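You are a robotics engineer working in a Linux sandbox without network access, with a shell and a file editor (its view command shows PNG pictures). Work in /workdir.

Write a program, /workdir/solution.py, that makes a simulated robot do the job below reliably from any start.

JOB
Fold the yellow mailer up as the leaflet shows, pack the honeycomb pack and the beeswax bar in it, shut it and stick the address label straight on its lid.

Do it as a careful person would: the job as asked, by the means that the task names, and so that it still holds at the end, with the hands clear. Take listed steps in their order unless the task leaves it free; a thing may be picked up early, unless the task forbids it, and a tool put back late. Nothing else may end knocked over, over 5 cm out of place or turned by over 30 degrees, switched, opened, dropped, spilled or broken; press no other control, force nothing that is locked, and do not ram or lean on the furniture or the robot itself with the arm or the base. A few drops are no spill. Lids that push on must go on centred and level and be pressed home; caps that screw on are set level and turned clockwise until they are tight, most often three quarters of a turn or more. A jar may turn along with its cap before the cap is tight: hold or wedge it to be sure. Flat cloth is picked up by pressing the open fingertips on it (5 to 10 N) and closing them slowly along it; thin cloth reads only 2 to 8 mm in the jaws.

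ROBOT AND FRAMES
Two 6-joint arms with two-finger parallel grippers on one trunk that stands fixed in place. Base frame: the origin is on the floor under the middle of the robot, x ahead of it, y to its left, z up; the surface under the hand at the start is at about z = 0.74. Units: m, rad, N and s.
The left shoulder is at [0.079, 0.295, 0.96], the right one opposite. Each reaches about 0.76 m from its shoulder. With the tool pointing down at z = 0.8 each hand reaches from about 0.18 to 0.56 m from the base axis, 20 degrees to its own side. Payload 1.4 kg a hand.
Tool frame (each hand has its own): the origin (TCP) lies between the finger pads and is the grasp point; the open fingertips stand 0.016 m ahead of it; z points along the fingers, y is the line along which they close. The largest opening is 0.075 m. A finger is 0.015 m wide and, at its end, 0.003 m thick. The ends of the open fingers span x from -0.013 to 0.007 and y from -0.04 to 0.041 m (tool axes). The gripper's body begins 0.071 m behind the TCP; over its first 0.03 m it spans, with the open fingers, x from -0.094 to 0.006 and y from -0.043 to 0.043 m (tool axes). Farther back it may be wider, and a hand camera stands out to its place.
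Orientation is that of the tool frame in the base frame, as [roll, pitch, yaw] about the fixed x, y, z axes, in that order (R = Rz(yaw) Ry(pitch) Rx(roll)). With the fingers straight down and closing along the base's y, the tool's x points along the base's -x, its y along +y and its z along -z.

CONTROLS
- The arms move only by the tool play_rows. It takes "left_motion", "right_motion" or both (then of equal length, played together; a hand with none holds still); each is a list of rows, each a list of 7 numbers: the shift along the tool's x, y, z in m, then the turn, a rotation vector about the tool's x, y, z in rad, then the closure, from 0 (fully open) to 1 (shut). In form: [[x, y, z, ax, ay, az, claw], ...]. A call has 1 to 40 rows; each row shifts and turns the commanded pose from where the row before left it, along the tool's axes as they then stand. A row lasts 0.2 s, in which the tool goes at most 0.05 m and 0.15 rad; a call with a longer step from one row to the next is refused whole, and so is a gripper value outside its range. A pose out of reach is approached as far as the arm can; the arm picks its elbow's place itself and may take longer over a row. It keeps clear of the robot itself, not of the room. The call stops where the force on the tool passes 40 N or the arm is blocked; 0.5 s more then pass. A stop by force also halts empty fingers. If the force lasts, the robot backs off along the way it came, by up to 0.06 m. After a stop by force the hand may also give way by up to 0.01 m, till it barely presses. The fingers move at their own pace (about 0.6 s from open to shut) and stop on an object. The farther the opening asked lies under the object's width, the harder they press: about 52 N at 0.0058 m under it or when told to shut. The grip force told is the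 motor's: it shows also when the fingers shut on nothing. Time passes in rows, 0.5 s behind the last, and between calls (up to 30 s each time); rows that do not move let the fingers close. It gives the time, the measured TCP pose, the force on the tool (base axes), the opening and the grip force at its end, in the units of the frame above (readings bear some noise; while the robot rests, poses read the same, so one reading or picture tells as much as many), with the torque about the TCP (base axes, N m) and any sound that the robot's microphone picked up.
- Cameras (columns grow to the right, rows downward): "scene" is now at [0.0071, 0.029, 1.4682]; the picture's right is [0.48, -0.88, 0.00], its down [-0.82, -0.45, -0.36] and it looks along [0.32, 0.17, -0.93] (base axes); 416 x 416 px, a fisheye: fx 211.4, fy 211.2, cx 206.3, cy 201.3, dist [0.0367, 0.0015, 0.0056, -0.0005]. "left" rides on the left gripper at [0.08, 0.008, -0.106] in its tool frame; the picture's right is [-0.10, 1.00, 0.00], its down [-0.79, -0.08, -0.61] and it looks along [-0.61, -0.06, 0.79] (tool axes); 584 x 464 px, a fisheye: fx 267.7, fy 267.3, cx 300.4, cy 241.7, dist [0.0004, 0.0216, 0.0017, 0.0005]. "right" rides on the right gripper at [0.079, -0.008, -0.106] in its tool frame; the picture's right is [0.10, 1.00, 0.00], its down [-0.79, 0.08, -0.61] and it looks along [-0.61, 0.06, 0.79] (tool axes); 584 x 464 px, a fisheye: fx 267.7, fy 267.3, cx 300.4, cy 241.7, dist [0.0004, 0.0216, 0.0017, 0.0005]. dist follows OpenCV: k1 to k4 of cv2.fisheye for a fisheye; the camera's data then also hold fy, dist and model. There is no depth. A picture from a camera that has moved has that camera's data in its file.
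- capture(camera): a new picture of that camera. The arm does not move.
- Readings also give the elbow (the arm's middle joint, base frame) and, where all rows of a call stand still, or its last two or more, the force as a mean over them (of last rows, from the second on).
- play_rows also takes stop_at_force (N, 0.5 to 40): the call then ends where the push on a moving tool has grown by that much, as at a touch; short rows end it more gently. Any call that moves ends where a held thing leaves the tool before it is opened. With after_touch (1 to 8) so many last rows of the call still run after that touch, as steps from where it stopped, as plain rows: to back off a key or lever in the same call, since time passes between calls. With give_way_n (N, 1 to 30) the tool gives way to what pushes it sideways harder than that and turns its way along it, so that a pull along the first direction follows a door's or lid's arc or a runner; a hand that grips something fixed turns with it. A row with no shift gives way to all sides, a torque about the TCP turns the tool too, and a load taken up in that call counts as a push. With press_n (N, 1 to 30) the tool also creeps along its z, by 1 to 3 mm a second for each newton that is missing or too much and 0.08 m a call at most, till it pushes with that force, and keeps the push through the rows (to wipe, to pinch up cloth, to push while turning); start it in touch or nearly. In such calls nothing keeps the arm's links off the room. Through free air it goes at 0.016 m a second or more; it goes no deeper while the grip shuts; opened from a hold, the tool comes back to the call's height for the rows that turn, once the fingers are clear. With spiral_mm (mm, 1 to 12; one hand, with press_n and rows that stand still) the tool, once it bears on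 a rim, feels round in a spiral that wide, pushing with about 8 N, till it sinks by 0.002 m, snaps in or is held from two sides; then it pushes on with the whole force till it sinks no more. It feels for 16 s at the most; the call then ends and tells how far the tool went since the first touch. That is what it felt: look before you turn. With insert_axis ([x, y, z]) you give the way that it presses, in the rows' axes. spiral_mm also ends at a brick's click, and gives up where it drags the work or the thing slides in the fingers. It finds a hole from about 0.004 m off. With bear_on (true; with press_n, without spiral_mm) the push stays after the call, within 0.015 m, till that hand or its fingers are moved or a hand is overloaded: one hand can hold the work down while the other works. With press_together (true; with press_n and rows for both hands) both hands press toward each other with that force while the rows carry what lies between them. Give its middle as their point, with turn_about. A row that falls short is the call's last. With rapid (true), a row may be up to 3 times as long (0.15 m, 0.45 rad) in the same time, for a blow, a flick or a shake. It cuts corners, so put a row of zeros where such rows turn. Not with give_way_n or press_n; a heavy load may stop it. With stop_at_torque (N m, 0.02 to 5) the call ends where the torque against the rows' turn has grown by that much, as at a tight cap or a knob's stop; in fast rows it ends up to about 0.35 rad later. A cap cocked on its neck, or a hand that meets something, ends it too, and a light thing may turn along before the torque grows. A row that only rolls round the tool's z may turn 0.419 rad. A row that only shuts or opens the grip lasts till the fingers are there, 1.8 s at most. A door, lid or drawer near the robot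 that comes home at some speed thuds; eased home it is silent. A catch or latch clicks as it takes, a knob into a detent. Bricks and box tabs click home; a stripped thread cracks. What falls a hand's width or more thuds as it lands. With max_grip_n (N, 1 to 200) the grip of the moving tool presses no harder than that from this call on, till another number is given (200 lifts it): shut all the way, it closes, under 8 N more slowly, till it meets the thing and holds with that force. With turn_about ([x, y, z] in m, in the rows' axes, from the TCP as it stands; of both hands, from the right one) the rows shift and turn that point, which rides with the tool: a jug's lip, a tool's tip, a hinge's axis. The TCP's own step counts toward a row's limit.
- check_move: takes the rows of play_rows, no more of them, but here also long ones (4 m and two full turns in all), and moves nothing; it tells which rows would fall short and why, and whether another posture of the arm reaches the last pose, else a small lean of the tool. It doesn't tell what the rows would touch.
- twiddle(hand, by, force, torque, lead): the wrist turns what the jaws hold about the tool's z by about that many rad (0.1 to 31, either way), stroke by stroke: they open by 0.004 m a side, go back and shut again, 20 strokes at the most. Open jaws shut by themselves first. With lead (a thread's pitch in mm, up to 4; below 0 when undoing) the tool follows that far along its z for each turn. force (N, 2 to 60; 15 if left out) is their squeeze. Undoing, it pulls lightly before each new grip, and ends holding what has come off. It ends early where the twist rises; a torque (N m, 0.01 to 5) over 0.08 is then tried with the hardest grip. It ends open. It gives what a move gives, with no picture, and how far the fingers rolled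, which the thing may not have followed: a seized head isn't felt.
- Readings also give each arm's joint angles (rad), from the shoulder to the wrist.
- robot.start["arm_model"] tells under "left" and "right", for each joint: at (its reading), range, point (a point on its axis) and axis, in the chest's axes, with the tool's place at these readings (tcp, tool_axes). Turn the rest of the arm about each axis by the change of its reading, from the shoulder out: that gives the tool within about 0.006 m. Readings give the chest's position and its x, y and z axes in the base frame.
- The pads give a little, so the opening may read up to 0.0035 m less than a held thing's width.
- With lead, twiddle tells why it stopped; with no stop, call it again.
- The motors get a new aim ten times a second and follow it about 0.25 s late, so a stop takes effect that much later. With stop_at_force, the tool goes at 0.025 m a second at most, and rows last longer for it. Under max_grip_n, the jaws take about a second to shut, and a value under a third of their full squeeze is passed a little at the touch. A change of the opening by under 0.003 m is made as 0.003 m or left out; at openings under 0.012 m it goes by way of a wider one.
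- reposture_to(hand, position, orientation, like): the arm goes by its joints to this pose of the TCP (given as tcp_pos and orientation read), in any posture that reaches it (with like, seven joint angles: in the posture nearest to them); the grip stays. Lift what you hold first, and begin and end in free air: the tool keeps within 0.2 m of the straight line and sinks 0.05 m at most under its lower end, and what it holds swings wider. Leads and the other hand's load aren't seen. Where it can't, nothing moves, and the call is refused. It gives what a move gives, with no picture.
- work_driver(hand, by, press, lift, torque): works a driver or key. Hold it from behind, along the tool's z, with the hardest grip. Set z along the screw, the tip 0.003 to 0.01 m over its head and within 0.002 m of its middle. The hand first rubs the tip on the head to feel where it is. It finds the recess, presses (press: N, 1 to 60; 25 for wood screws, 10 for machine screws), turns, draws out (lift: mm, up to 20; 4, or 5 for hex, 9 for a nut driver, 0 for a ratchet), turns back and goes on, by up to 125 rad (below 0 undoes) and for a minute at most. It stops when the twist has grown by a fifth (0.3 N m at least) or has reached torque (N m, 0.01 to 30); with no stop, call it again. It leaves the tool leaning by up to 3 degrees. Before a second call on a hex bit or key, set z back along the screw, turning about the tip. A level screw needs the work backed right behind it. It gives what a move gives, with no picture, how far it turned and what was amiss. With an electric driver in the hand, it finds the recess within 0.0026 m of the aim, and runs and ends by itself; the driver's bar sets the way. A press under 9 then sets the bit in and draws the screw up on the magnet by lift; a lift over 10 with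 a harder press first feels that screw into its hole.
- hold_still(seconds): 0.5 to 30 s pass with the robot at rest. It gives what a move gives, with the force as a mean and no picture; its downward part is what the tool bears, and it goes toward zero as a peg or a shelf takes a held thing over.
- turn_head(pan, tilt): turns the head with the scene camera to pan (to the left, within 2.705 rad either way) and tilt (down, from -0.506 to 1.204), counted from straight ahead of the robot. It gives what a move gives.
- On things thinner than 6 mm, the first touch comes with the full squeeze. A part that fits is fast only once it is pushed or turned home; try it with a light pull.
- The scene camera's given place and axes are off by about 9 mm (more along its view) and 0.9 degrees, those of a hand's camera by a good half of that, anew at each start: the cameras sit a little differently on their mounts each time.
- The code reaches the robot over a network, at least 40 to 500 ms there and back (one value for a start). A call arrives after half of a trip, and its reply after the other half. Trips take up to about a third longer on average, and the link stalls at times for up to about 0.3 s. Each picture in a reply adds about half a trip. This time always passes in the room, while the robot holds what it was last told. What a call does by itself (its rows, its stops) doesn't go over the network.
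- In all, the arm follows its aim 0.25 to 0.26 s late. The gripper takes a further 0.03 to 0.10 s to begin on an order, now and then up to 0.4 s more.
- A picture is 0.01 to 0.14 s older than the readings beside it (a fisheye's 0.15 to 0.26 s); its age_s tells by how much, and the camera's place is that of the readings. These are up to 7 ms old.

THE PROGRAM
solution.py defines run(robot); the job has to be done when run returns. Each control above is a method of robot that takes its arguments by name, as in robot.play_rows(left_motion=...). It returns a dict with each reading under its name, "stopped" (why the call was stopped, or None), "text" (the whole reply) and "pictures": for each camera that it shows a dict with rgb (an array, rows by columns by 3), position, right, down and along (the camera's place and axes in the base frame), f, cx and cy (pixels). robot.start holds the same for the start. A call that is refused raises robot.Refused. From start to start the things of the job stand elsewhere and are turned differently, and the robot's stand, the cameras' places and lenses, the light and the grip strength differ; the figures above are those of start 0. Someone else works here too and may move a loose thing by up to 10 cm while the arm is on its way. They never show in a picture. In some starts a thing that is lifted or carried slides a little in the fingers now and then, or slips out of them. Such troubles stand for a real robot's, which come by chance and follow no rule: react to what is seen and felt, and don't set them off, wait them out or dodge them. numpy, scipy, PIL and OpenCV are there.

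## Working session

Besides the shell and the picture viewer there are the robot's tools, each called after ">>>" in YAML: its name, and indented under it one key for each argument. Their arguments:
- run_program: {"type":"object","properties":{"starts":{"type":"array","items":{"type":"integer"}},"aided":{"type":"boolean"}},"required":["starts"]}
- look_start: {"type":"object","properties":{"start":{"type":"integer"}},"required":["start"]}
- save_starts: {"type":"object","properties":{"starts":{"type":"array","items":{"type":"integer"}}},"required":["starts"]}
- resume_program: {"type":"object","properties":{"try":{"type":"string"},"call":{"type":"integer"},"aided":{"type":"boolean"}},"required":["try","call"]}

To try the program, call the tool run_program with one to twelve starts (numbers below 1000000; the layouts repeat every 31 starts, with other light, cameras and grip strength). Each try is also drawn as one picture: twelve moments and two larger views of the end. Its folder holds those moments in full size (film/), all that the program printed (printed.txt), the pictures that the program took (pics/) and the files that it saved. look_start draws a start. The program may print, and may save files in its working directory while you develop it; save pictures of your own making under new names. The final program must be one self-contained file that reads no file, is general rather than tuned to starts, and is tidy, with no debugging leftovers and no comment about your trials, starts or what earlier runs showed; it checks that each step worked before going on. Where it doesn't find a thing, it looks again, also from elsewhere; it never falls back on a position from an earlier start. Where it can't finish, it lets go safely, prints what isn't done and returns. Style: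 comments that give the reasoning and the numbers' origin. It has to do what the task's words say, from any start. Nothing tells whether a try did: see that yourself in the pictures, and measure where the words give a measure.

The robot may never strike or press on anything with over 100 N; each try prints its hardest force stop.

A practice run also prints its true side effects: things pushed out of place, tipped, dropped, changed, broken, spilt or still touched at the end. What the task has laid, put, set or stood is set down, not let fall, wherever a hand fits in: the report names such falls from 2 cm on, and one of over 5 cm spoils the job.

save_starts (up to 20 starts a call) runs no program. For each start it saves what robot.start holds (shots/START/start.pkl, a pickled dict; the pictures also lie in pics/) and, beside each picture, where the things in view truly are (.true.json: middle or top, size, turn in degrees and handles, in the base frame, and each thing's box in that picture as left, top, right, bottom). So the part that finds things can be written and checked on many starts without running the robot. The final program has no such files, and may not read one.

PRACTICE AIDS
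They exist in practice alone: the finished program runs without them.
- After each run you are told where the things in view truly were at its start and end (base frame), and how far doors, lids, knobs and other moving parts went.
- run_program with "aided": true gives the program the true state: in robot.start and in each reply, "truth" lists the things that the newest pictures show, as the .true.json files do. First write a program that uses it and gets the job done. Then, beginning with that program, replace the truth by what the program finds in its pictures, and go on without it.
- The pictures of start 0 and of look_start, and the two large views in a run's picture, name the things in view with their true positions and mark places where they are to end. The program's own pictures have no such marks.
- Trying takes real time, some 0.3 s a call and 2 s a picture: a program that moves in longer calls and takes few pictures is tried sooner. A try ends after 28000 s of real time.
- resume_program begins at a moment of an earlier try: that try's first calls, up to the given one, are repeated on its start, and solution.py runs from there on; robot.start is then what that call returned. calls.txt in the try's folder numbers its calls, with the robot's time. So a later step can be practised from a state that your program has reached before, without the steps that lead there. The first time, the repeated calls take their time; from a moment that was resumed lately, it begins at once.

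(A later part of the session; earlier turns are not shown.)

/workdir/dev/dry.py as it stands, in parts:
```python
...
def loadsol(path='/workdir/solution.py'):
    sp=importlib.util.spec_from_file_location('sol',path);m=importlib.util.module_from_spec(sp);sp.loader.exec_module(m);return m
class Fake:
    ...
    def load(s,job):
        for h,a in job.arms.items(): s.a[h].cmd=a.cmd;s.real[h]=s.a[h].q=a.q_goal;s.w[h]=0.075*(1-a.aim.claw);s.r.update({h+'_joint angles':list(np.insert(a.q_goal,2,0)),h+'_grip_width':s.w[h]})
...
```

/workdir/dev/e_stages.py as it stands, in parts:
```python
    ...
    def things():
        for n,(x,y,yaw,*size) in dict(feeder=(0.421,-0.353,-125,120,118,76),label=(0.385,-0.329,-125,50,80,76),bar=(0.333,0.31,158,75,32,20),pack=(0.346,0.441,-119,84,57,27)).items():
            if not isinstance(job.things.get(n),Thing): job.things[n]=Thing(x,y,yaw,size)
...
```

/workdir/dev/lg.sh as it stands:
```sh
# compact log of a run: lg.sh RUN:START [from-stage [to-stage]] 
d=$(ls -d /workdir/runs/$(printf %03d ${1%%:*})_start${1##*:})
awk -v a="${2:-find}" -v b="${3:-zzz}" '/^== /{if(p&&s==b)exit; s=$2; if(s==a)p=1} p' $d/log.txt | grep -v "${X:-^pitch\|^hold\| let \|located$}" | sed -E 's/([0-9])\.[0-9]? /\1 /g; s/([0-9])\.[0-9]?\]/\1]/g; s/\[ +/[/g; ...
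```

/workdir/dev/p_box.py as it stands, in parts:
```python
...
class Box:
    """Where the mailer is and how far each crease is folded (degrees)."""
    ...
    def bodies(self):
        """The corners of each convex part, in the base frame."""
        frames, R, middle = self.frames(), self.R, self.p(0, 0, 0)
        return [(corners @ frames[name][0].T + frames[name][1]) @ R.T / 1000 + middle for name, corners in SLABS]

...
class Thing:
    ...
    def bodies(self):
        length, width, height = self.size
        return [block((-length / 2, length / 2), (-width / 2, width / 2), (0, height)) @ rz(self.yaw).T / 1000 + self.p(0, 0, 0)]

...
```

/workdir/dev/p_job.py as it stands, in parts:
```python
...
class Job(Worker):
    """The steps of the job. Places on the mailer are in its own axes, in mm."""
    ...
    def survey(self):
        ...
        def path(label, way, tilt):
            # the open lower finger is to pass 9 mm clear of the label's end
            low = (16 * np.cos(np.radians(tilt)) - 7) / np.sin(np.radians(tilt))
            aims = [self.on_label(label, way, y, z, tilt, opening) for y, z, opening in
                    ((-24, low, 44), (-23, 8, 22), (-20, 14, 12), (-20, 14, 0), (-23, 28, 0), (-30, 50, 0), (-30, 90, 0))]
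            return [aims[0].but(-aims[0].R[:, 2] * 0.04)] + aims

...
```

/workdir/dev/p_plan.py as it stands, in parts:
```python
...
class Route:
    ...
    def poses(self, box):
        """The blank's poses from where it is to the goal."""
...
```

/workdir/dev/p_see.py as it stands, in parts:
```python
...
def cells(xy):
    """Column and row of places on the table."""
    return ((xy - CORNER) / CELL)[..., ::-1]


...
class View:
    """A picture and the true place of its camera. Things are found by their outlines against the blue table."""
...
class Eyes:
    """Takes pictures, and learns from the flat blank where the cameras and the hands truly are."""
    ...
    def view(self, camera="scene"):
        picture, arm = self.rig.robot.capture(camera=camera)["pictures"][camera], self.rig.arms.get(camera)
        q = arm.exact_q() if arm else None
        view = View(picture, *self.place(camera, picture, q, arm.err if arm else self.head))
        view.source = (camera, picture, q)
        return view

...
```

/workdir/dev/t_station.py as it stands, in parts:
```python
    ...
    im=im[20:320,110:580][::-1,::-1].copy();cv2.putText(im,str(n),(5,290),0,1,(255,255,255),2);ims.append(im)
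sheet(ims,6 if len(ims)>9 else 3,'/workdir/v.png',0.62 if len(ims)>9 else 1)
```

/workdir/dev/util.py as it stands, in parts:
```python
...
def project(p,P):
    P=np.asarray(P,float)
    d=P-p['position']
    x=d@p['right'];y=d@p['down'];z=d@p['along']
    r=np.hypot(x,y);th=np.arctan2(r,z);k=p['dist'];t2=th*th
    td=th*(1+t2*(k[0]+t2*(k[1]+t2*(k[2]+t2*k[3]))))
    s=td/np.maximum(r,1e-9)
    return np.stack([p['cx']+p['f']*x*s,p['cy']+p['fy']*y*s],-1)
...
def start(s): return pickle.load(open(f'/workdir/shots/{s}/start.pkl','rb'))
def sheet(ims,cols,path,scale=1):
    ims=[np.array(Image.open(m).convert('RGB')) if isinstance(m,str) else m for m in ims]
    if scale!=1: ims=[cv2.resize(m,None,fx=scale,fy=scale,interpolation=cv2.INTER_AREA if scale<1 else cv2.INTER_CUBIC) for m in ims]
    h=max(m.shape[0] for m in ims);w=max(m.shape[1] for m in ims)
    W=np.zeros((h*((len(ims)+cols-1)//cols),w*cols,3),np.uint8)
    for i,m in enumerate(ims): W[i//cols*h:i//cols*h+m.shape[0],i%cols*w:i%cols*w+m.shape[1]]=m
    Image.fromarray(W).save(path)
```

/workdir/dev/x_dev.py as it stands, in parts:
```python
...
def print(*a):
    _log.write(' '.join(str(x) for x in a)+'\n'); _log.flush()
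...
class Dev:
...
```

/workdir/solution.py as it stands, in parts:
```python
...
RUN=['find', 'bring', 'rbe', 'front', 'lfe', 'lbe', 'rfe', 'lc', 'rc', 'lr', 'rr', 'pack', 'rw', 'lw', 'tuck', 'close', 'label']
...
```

```bash
cd /workdir/dev; grep -n "def crack_side" -A22 p_ops.py; grep -n "def crack(" -A28 p_ops.py; for s in 5 6 19 23; do ./lg.sh 50:$s lc lc;  ./lg.sh 50:$s rc rc; done | grep -v "look\|hold\|press\|done" | cut -c1-150; for s in 0 1 19 22; do ./lg.sh 59:$s lc rc; done | grep -v "look\|hold\|press"| cut -c1-150
```

```text
368:    def crack_side(self, side):
369-        self.crack(side, side + " inner", (SIGN[side] * 157, -7), 61, 52, 11)
370-        self.rig.go(side, self.arms[side].aim.but(UP * 0.02))
371-
372-    def on_ear(self, side, back, pitch, opening):
373-        """The hand astride a back ear that is folded in, with the back wall at some angle."""
374-        name = side + " back ear"
375-        p = self.box.on(name, (SIGN[side] * 130.7, 93, 0), {"back": back, name: 90})[0]
376-        return Aim(p, self.box.R @ tool(X, -Y, 0, pitch), claw(opening))
377-
378-    def least_pitch(self, side):
379-        return self.room(side, beside=[], but=[side + " back ear"]).best(range(0, 31, 3), lambda t: [self.on_ear(side, 0, t, 30)])
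380-
381-    def pinch(self, hand, aim, depth=0.03, shut=None):
382-        self.travel(hand, aim.but(-aim.R[:, 2] * depth))
383-        self.rig.go(hand, aim, step=0.015)
384-        self.rig.go(hand, shut or aim.but(claw=1), rest=1)
385-        self.show("pinched", hand)
386-
387-    def let_go(self, hand, depth=0.045):
388-        aim = self.arms[hand].aim.but(claw=claw(25), push=np.zeros(3))
389-        self.rig.go(hand, aim, rest=2)
390-        self.show("let go", hand)
322:    def crack(self, hand, name, hinge, length, top, push):
323-        """A flat panel leaves no gap for a finger. Its edge is lifted by friction, which sets the crease by a few degrees."""
324-        arc = self.swing(hand, name, hinge, -Y, 0, [(0, length + 9), (top, length)])
325-        arm, start = self.arms[hand], arc(0, length + 6)
326-        self.travel(hand, start.but(UP * 0.025))
327-        for push in push * np.array([1, 1.25, 1.5]):
328-            self.rig.go(hand, start.but(UP * 0.02), start.but(UP * 0.012), start.but(UP * 0.003), start.but(-UP * 0.002), step=0.006, rest=1)
329-            self.show("touch", hand)
330-            level = UP * (arm.where()[2] - start.p[2])
331-            self.against(hand, *[arc(0, length - 1, push).but(level - UP * deep / 1000) for deep in (2.2, 2.0, 1.7, 1.4, 1.1)])
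332-            self.show("pushed", hand, OTHER[hand])
333-            self.against(hand, arc(0, length - 1, push).but(level),
334-                         *[arc(a, length - 1, push).but(level + UP * (0.001 + a / 12000)) for a in np.linspace(5, top, 7)])
335-            self.show("cracked", hand)
336-            slipped = (arm.where() - arm.aim.p) @ unit(arm.aim.push) > 0.0085
337-            self.against(hand, arc(top, length + 7).but(level), arc(top / 2, length + 9).but(level))
338-            self.show("let", hand)
339-            if not slipped:
340-                break
341-        return level
342-
343-    def over_fold(self, hand, name, arc, near, angle, drive):
344-        """Card keeps 0.6 of a fold that is held for some seconds, so a right angle takes a fold of about 155 degrees."""
345-        self.box.angles[name] = angle
346-        path = [arc(a, near, 0, np.clip(20 - (a - 60) / 5, 10, 20), 30, drive) for a in np.linspace(60, angle, 9)]
347-        self.against(hand, arc(48, near - 1, 1, 20, 30, drive), *path[:4], step=0.012)
348-        self.show("half", hand)
349-        self.against(hand, *path[4:], step=0.012)
350-        self.show("folded", hand)
== lc 414 191 485
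142 touch l:[-224 -7 -0] lag[-0 -0 1] F[0 -1 2] M(-5,-1,0)
143 pushed l:[-214 -7 -1] lag[2 -0 0] F[-10 -0 1] w30 g4 M(-5,-1,0)
144 cracked l:[-194 -6 47] lag[0 0 -4] F[-3 3 -0] w30 g2 M(-5,-1,0) Lt=31 Li=20
== rc 469 214 542
162 touch r:[225 -6 1] lag[1 0 3] F[-0 -0 1] M(-5,-2,1)
163 pushed r:[215 -6 1] lag[-1 0 1] F[9 -1 0] w30 g5 M(-5,-2,1)
164 cracked r:[194 -6 51] lag[-0 0 -2] F[2 4 -0] w30 g1 M(-5,-2,1) Ro=3 Rt=33 Ri=16
== lc 512 233 564
174 touch l:[-226 -8 -0] lag[-2 -1 1] F[-0 0 1] M(8,13,-0)
175 pushed l:[-214 -7 0] lag[2 -0 1] F[-9 -1 -0] w30 g4 M(8,13,-0)
176 cracked l:[-181 -2 49] lag[13 4 -3] F[-0 3 -1] M(8,13,-0)
178 touch l:[-225 -8 -0] lag[-1 -1 2] F[-0 -1 1] M(8,13,-0)
179 pushed l:[-214 -7 0] lag[2 -0 2] F[-7 2 -0] w30 g4 M(8,13,-0)
180 cracked l:[-183 -3 49] lag[11 3 -3] F[-0 -0 -2] M(8,13,-0)
182 touch l:[-225 -9 0] lag[-1 -2 2] F[-0 -0 1] M(8,13,-0)
183 pushed l:[-214 -8 1] lag[2 -1 2] F[-9 4 -1] w30 g4 M(8,13,-0)
184 cracked l:[-180 -3 50] lag[14 3 -3] F[-1 -2 -2] M(8,13,-0)
== rc 591 264 643
202 touch r:[223 -7 -0] lag[-0 -0 1] F[0 -1 6] M(8,13,-0)
203 pushed r:[210 -6 0] lag[-6 0 1] F[7 -3 3] w30 g4 M(4,13,-0)
204 cracked r:[182 -1 48] lag[-12 5 -4] F[0 0 -2] M(3,13,-0)
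206 touch r:[222 -5 -0] lag[-1 1 1] F[0 -1 6] M(3,13,-0)
207 pushed r:[209 -5 0] lag[-7 1 1] F[8 4 3] w30 g3 M(3,13,-0)
208 cracked r:[181 -1 47] lag[-13 5 -5] F[0 -0 -2] M(1,13,-1)
210 touch r:[223 -7 -0] lag[-0 -0 1] F[-0 -0 6] M(1,13,-1)
211 pushed r:[207 -6 0] lag[-9 0 1] F[7 1 3] w30 g3 M(1,13,-1)
212 cracked r:[182 -2 47] lag[-12 5 -5] F[0 -0 -1] M(1,13,-1)
== lc 389 177 456
131 touch l:[-227 -7 0] lag[-3 -0 2] F[-1 2 4] M(5,1,-1)
132 pushed l:[-215 -7 0] lag[1 -0 1] F[-9 3 4] w30 g4 M(4,1,-1)
133 cracked l:[-196 -6 49] lag[-1 0 -3] F[-4 -1 1] w30 g1 M(4,1,-1) Lo=2 Lt=30 Li=18
== rc 449 200 518
151 touch r:[225 -6 0] lag[1 0 2] F[0 2 1] M(4,1,-1)
152 pushed r:[214 -5 0] lag[-2 1 1] F[10 0 1] w30 g4 M(4,1,-1)
153 cracked r:[194 -5 50] lag[-0 1 -3] F[4 -1 0] w30 g2 M(4,1,-1) Ro=2 Rt=32 Ri=17
== lc 362 162 430
120 touch l:[-225 -8 -0] lag[-1 -1 1] F[-0 2 5] M(-2,3,0)
121 pushed l:[-213 -8 -0] lag[3 -1 1] F[-10 -1 5] w30 g4 M(-2,3,0)
122 cracked l:[-196 -7 47] lag[-1 -0 -5] F[-5 -1 -0] w30 g2 M(-2,3,0) Lo=3 Lt=28 Li=16
== rc 421 185 490
140 touch r:[224 -7 -0] lag[0 -0 1] F[1 -3 7] M(-1,2,1)
141 pushed r:[216 -7 0] lag[-0 -0 1] F[10 -1 6] w31 g4 M(-1,2,1)
142 cracked r:[197 -7 47] lag[2 -0 -5] F[5 0 0] w30 g2 M(-1,2,1) Rt=27 Ri=23
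== lc 592 226 656
168 pushed l:[-215 -6 -1] lag[1 0 1] F[-13 3 6] w31 g5 r:[13 3 0] lag[-6 -1 0] F[9 3 23]
169 cracked l:[-196 -5 44] lag[-1 1 -6] F[-7 -0 2] w30 g3 Lt=14 Li=37
174 done M(-0,1,-1) Lt=0 Li=14
== rc 627 239 701
179 pushed r:[213 -7 1] lag[-3 -0 1] F[13 -2 3] w31 g6 l:[-14 3 -1] lag[5 -1 -2] F[-13 -2 23] w0 g40
180 cracked r:[193 -6 48] lag[-1 0 -5] F[6 -0 1] w30 g2 Rt=16 Ri=38
185 done M(-1,1,-1) Rt=1 Ri=14
== lc 512 201 551
149 pushed l:[-215 -8 0] lag[1 -1 1] F[-14 0 3] w31 g6 r:[15 3 -0] lag[-4 -1 -1] F[13 -3 20]
150 cracked l:[-192 -7 49] lag[2 -0 -4] F[-5 3 2] w30 g2 Lt=14 Li=42
155 done Lt=0 Li=17
== rc 547 214 592
160 pushed r:[212 -6 -0] lag[-4 1 1] F[12 -0 1] w31 g6 l:[-14 3 0] lag[6 -1 -0] F[-12 -3 21]
161 cracked r:[192 -5 46] lag[-3 1 -5] F[6 -2 1] w30 g2 Rt=18 Ri=35
166 done M(-1,1,0) Rt=2 Ri=12
== lc 520 211 580
155 pushed l:[-214 -8 1] lag[2 -1 1] F[-12 4 1] w31 g6 r:[14 0 -0] lag[-5 -4 -0] F[8 2 23] w0 g45
156 cracked l:[-193 -8 48] lag[1 -1 -4] F[-4 2 1] w30 g2 Lt=18 Li=37
161 done Lt=2 Li=13
== rc 553 224 621
166 pushed r:[213 -9 1] lag[-3 -2 2] F[12 4 2] w31 g6 l:[-14 1 0] lag[5 -3 -0] F[-11 -0 19] w0 g46
167 cracked r:[190 -8 49] lag[-4 -1 -4] F[5 -0 2] w30 g2 Rt=15 Ri=41
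172 done Rt=0 Ri=15
== lc 467 199 542
145 pushed l:[-213 -8 -0] lag[4 -1 1] F[-13 -1 4] w30 g6 r:[16 3 -0] lag[-3 -1 -1] F[13 -1 19] w0 g41
146 cracked l:[-192 -7 47] lag[2 -0 -4] F[-4 -1 0] w30 g2 Lt=19 Li=35
151 done Lt=4 Li=13
== rc 499 212 581
tight right 0.17
156 pushed r:[214 -5 0] lag[-2 1 2] F[13 3 6] w30 g6 l:[-15 2 -1] lag[5 -2 -1] F[-10 -2 20] w0 g42
157 cracked r:[194 -5 48] lag[-1 1 -4] F[4 2 1] w30 g3 Rt=15 Ri=38
162 done Rt=1 Ri=14
```

```bash
cd /workdir/dev; ./lg.sh 59:3 lc | head -32; ./lg.sh 59:3 rbe rbe;  ./lg.sh 59:0 rbe rbe; grep "stopped: None" ../runs/059_start[01]/log.txt | cut -c1-400
```

```text
== lc 542 214 611
157 press r:[27 -3 -5] lag[7 -8 -6] F[2 -1 20] w0 g41
160 pushed l:[-212 -8 1] lag[4 -1 1] F[-11 -3 0] w31 g6 r:[20 -4 -3] lag[0 -9 -3] F[13 -2 18] w0 g42
161 cracked l:[-189 -6 50] lag[5 0 -4] F[-4 0 0] w30 g2 Lt=23 Li=34
 look (420,118,-90) err(0.5,1.4,0.2) found0.94 moved(-0,-1,-0) Lt15/5 Li0/12
166 done Lt=5 Li=12
== rc 578 227 655
168 press l:[-20 6 -1] lag[-0 1 -1] F[-0 -3 16] w0 g41 M(-0,-2,-0)
171 pushed r:[173 3 13] lag[-43 10 15] F[0 -2 0] l:[-2 7 -0] lag[17 2 -1] F[-6 1 17] w0 g41 M(11,-0,0)
172 cracked r:[174 -11 51] lag[-20 -4 -0] F[-0 0 -1] M(13,-0,0)
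175 pushed r:[161 4 19] lag[-55 11 19] F[1 -1 0] l:[14 10 -0] lag[34 5 -1] F[-6 -0 15] w0 g42 M(24,2,1)
176 cracked r:[169 -12 51] lag[-25 -5 -1] F[-0 0 -2] M(24,2,1)
179 pushed r:[150 5 24] lag[-66 12 23] F[-0 0 -1] l:[33 15 -0] lag[53 10 -0] F[-6 -1 12] w0 g41 M(39,5,1)
180 cracked r:[164 -13 53] lag[-30 -6 -1] F[0 -1 -1] M(39,6,1)
 look (424,103,-90) err(0.2,1.0,0.1) found0.95 moved(15,3,0) Lt15/6 Li0/12
RETRY the finger slips off the card's edge None
186 press l:[-19 6 -1] lag[0 1 -1] F[1 2 17] w0 g42
189 pushed r:[170 -1 17] lag[-46 5 18] F[0 -0 -1] l:[2 8 -0] lag[22 3 -1] F[-7 -1 15] w0 g42 M(16,1,1)
190 cracked r:[176 -27 44] lag[-18 -20 -9] F[-0 2 -2] M(16,1,1)
193 pushed r:[158 -0 24] lag[-58 6 24] F[-0 1 -2] l:[21 13 -0] lag[41 8 -1] F[-6 -2 12] w0 g42 M(31,5,1)
194 cracked r:[173 -33 41] lag[-21 -26 -12] F[-0 0 -2] M(31,5,1)
197 pushed r:[146 -0 30] lag[-70 6 31] F[-0 1 -1] l:[35 17 -0] lag[55 12 -1] F[-6 -2 11] w0 g42 M(41,7,2) front=82 Rfe=111
198 cracked r:[167 -38 39] lag[-27 -31 -13] F[0 0 -2] M(41,7,1) front=77 Rfe=94
 look (431,84,-89) err(0.0,0.8,0.1) found0.96 moved(19,6,1) front90/77 Lt15/6 Li0/12
RETRY the finger slips off the card's edge None
tight left 0.6
206 dragged l:[-39 22 -1] lag[-6 -5 -3] F[3 3 5] w0 g42 r:[160 -39 0] lag[-1 -7 -2] F[-1 2 0] w0 g42 M(5,-0,-0) Rfe=92
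 look (414,115,-90) err(-1.5,2.5,0.0) found0.69 moved(5,-1,-0) front90/77 Li0/12
 look (416,114,-90) err(-0.2,2.4,-0.1) found0.96 moved(3,-1,1) front90/77 Li0/12
211 press l:[-18 6 -1] lag[1 1 -2] F[-1 -2 17] w0 g42 M(0,-3,-0)
214 pushed r:[172 1 15] lag[-44 8 15] F[1 -0 0] l:[3 9 -0] lag[23 4 -1] F[-8 -4 15] w0 g42 M(16,-0,0)
215 cracked r:[175 -15 53] lag[-20 -8 -0] F[1 -0 -1] M(16,-0,1)
== rbe 196 97 223
57 press l:[-56 25 -1] lag[-1 -0 -1] F[-1 -1 17]
60 pushed r:[142 82 0] lag[-4 0 1] F[10 -4 0] w30 g4 l:[-52 24 -0] lag[2 -0 -1] F[-7 1 18]
61 cracked r:[111 83 40] lag[-22 1 0] F[4 -7 0] Rbe=4
64 pushed r:[140 83 3] lag[-6 1 4] F[15 -6 1] w31 g5 l:[-51 24 -0] lag[3 -0 -1] F[-10 -1 19] Rbe=8
65 cracked r:[113 83 40] lag[-21 1 -0] F[3 -5 0] Rbe=66
68 pushed r:[100 88 13] lag[-46 6 13] F[3 -1 1] l:[-40 26 -0] lag[14 1 -1] F[-8 -0 15] M(5,2,1) Rbe=72
69 cracked r:[103 83 41] lag[-31 1 -0] F[0 0 -0] M(7,2,1) Rbe=84
 look (416,116,-88) err(0.1,1.1,0.5) found0.67 moved(6,1,1) Rbe0/42
 fold right back ear 0 40 6.0
 look (416,116,-88) err(0.1,1.1,0.5) found0.68 moved(-0,-1,-0)
RETRY the finger slips off the card's edge 40
75 press l:[-56 25 -1] lag[-1 0 -2] F[-0 2 19] Rbe=42
78 raised r:[120 79 26] lag[-8 -2 0] F[0 -0 -0] Rbe=54
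79 folded r:[55 82 21] lag[-0 0 2] F[6 -7 2] Rbe=150
 look (416,116,-88) err(0.4,1.1,0.5) found0.71 moved(-0,-1,-0)
 fold right back ear 90 65 -6.6
85 done Rbe=89
== rbe 282 124 309
78 press l:[-55 25 -1] lag[-0 0 -2] F[-1 -2 18] w0 g40
81 pushed r:[144 81 2] lag[-2 -0 2] F[11 -3 0] w30 g4 l:[-50 24 -0] lag[4 -0 -1] F[-9 -5 18] w0 g40
82 cracked r:[132 81 39] lag[-2 -0 -2] F[6 -5 2] w30 g2 Rbe=43
85 raised r:[125 81 25] lag[-3 -1 -2] F[1 -0 -2] Rbe=47
stopped: None ['right hand out of reach, approached as far as the arm can: row 9 (row 9: the arm would meet the other arm; short by 0.007 m and 0 rad)']
88 folded r:[53 87 36] lag[0 0 0] F[1 -1 -0] Rbe=132
 look (403,10,-91) err(-0.5,-0.2,0.2) found0.93 moved(0,0,0)
 fold right back ear 90 65 -2.1
93 done Rbe=78
../runs/059_start0/log.txt:stopped: None ['right hand out of reach, approached as far as the arm can: row 9 (row 9: the arm would meet the other arm; short by 0.007 m and 0.0 rad)']
../runs/059_start1/log.txt:stopped: None ["left hand out of reach, approached as far as the arm can: row 8 (row 8: the arm would meet the robot's body; short by 0.004 m and 0.017 rad)"]
```

View /workdir/runs/059_start8/film.png

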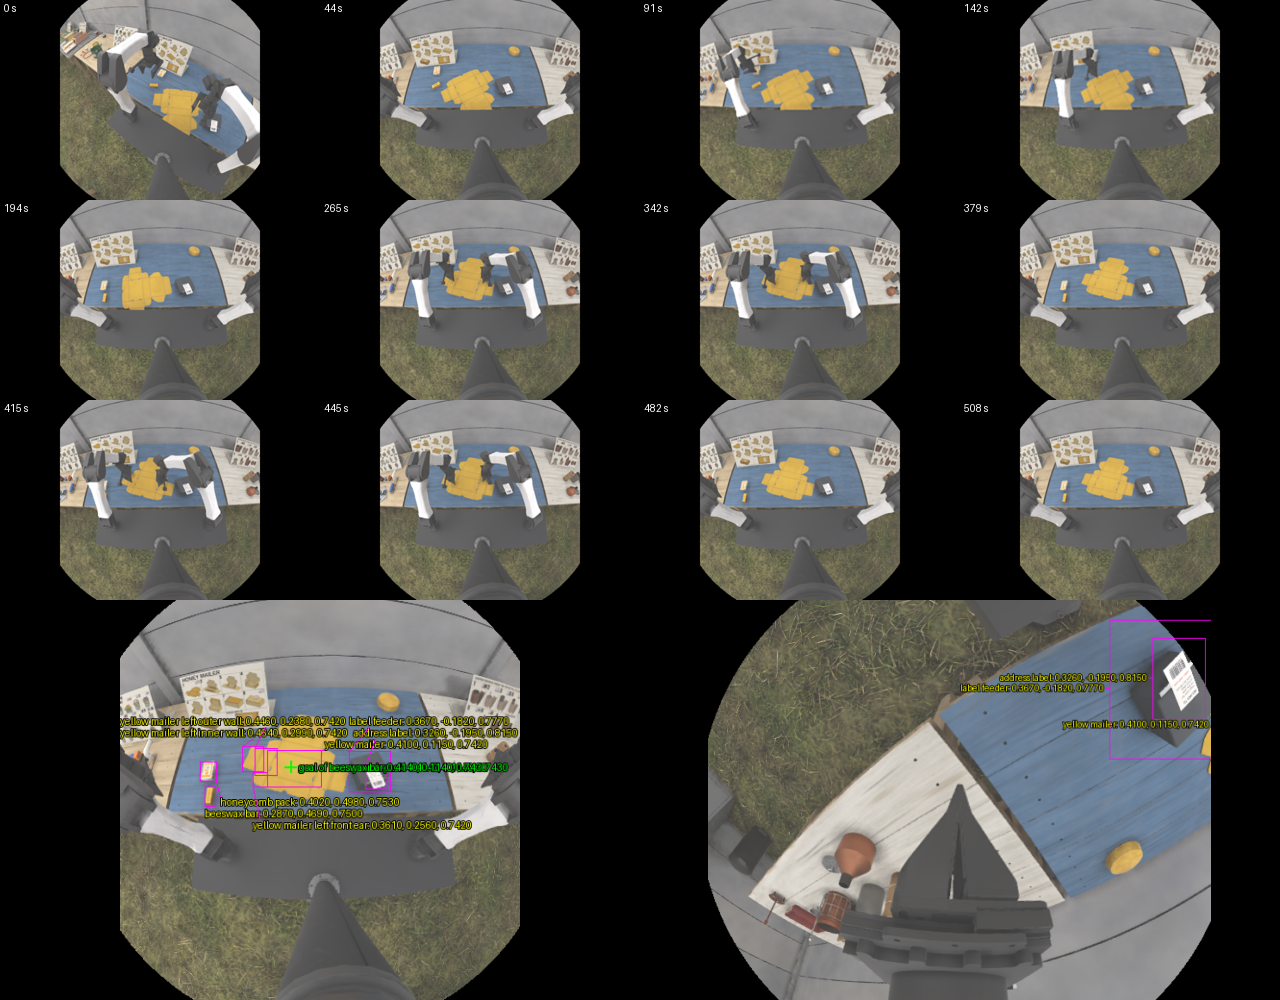

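```bash
cd /workdir/dev; ./lg.sh 59:8 bring | grep -v "spot" | head -36 | cut -c1-170; cat > t_lay.py <<'EOF'
"""t_lay.py RUN:START... : draws the survey map, route and stations"""
import sys,pickle,time,numpy as np,cv2
sys.path.insert(0,'/workdir/dev')
from dry import *
from util import sheet
S=loadsol();ims=[]
for a in sys.argv[1:]:
    r,n=a.split(':');P=pickle.load(open(f'/workdir/runs/{int(r):03d}_start{n}/plan.pkl','rb'));view=S.View(P['lens'],P['p'],P['R']);view.source=('scene',)
    f=Fake(S,pickle.load(open(f'/workdir/shots/{int(n)%31}/start.pkl','rb')))
    job=S.Job(f);S.Dev.job=job;S.Eyes.view=lambda s,*a:view;S.Job.calibrate=lambda s,n:None;job.box=S.Box(*P['box'])
    job.survey();poses=job.route.poses(job.box);print(a,{k:(round(b.x*1000),round(b.y*1000),round(b.yaw)) for k,b in job.stations.items()})
    im=cv2.remap(view.lens['rgb'],np.float32(view.project(np.dstack([S.RASTER,np.full((400,680),.74)]))),None,cv2.INTER_LINEAR)
    im[job.table.other]=im[job.table.other]*0.5+[120,0,0]
    for b in poses[::2]: cv2.polylines(im,[np.int32(S.cells(body[::2,:2])) for body in b.bodies()[4:5]],True,(0,120,0))
    for b,c in((poses[-1],(255,255,255)),): cv2.polylines(im,[np.int32(S.cells(body[::2,:2])) for body in b.bodies()],True,c)
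    for k,th in job.things.items(): cv2.polylines(im,[cv2.convexHull(np.int32(S.cells(th.bodies()[0][:,:2])))],True,(0,255,255))
    im=im[:330,140:580][::-1,::-1].copy();cv2.putText(im,n,(4,14),0,.5,(255,255,255));ims.append(im)
sheet(ims,3,'/workdir/v.png')
EOF
python3 t_lay.py 59:8 59:22 59:3 59:0 59:1 59:19
```

```text
== bring 81 44 95
grip (0, -1) (0, -1)
tight left 0.6
grip (40, 1) (40, -1)
28 taken l:[185 -279 7] lag[1 0 0] F[0 1 1] w56 g22
30 over l:[338 -184 19] lag[2 2 -2] F[0 -3 -3] w56 g22
32 down l:[337 -186 7] lag[1 1 0] F[-1 2 4] w56 g23
grip (0, 1) (0, -1)
37 taken l:[236 -126 7] lag[-0 0 0] F[-0 0 0] w30 g22
39 over l:[365 -65 21] lag[-0 0 -0] F[-0 2 -0] w30 g22
41 down l:[366 -65 8] lag[0 -0 1] F[-0 1 4] w30 g22
47 dragged l:[45 -91 0] lag[-3 -1 -1] F[-5 -2 9] w0 g43 r:[-86 156 0] lag[-9 -5 -2] F[3 5 6] M(-14,16,-9)
 look (407,191,151) err(0.4,0.1,0.2) found0.67 moved(-13,16,-9)
54 dragged l:[4 -73 0] lag[0 1 -2] F[-4 0 8] w0 g43 r:[27 200 -0] lag[0 4 -3] F[12 -0 9] M(6,6,-23)
 look (369,205,-173) err(-0.4,0.1,-0.2) found0.70 moved(6,6,-23)
61 dragged l:[-112 -33 1] lag[3 -2 -1] F[-5 0 7] w0 g44 r:[105 174 -0] lag[1 5 -2] F[8 -4 6] M(7,-13,-8)
 look (364,185,-138) err(-0.2,-0.1,-0.2) found0.73 moved(7,-13,-8)
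68 dragged l:[-199 -26 0] lag[-7 5 -2] F[-8 5 14] w0 g43 r:[110 3 -0] lag[3 -0 -2] F[0 -7 6] M(-21,-39,-17)
 look (401,111,-107) err(1.1,-0.2,0.4) found0.69 moved(-21,-39,-17)
 look (402,111,-107) err(0.6,-0.9,0.1) found0.90 moved(-1,0,-0)
75 dragged l:[-135 1 0] lag[-3 1 -2] F[-6 3 10] w0 g44 r:[110 -24 -0] lag[3 1 -2] F[-0 -5 5] M(-26,-27,-16)
 look (413,116,-106) err(1.7,-0.2,0.3) found0.63 moved(-26,-27,-16)
 look (412,117,-106) err(0.4,-0.3,0.2) found0.91 moved(-2,-0,-1)
82 dragged l:[-197 8 0] lag[-5 11 -1] F[-6 5 12] w0 g43 r:[63 -89 -0] lag[-0 -2 -3] F[-3 -3 4] M(-26,-28,-15)
 look (412,116,-105) err(1.1,-0.1,0.2) found0.74 moved(-26,-28,-15)
 look (412,116,-105) err(0.5,-0.6,0.1) found0.90 moved(-1,-0,-0)
89 dragged l:[-120 -30 0] lag[-4 0 -2] F[-5 -0 8] w0 g43 r:[111 -11 -0] lag[3 -0 -2] F[0 -7 7] M(-26,-25,-16)
 look (415,116,-106) err(0.6,-0.8,0.0) found0.64 moved(-26,-25,-16)
 look (415,117,-106) err(0.3,-0.1,0.1) found0.90 moved(-1,-0,-0)
96 dragged l:[-122 -29 -0] lag[-6 0 -2] F[-7 2 11] w0 g43 r:[111 -10 -0] lag[3 0 -3] F[0 -8 6] M(-26,-24,-16)
 look (416,116,-106) err(0.5,-0.4,0.1) found0.64 moved(-26,-24,-16)
 look (416,117,-106) err(0.7,-0.5,-0.1) found0.91 moved(-1,0,-0)
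103 dragged l:[-131 -27 -0] lag[-15 3 -2] F[-8 2 14] w0 g43 r:[111 -10 -0] lag[3 1 -2] F[-0 -5 6] M(-26,-23,-17)
 look (417,116,-107) err(0.7,-0.8,0.2) found0.61 moved(-26,-23,-17)
 look (417,116,-106) err(0.5,-0.7,-0.0) found0.91 moved(-1,1,-0)
110 dragged l:[-130 -26 -0] lag[-14 4 -2] F[-9 2 15] w0 g43 r:[111 -10 -0] lag[3 1 -2] F[0 -6 7] M(-26,-23,-16)
59:8 {'flat': (440, 90, -90), 'roll': (445, 235, -90), 'lid': (390, 70, -90)}
59:22 {'flat': (405, 70, -90), 'roll': (405, 185, -90), 'lid': (390, 70, -90)}
59:3 {'flat': (415, 120, -90), 'roll': (415, 180, -90), 'lid': (415, 70, -90)}
59:0 {'flat': (400, 10, -90), 'roll': (400, 75, -90), 'lid': (390, 70, -90)}
59:1 {'flat': (400, 35, -90), 'roll': (400, 100, -90), 'lid': (390, 70, -90)}
59:19 {'flat': (400, 15, -90), 'roll': (400, 75, -90), 'lid': (390, 70, -90)}
```

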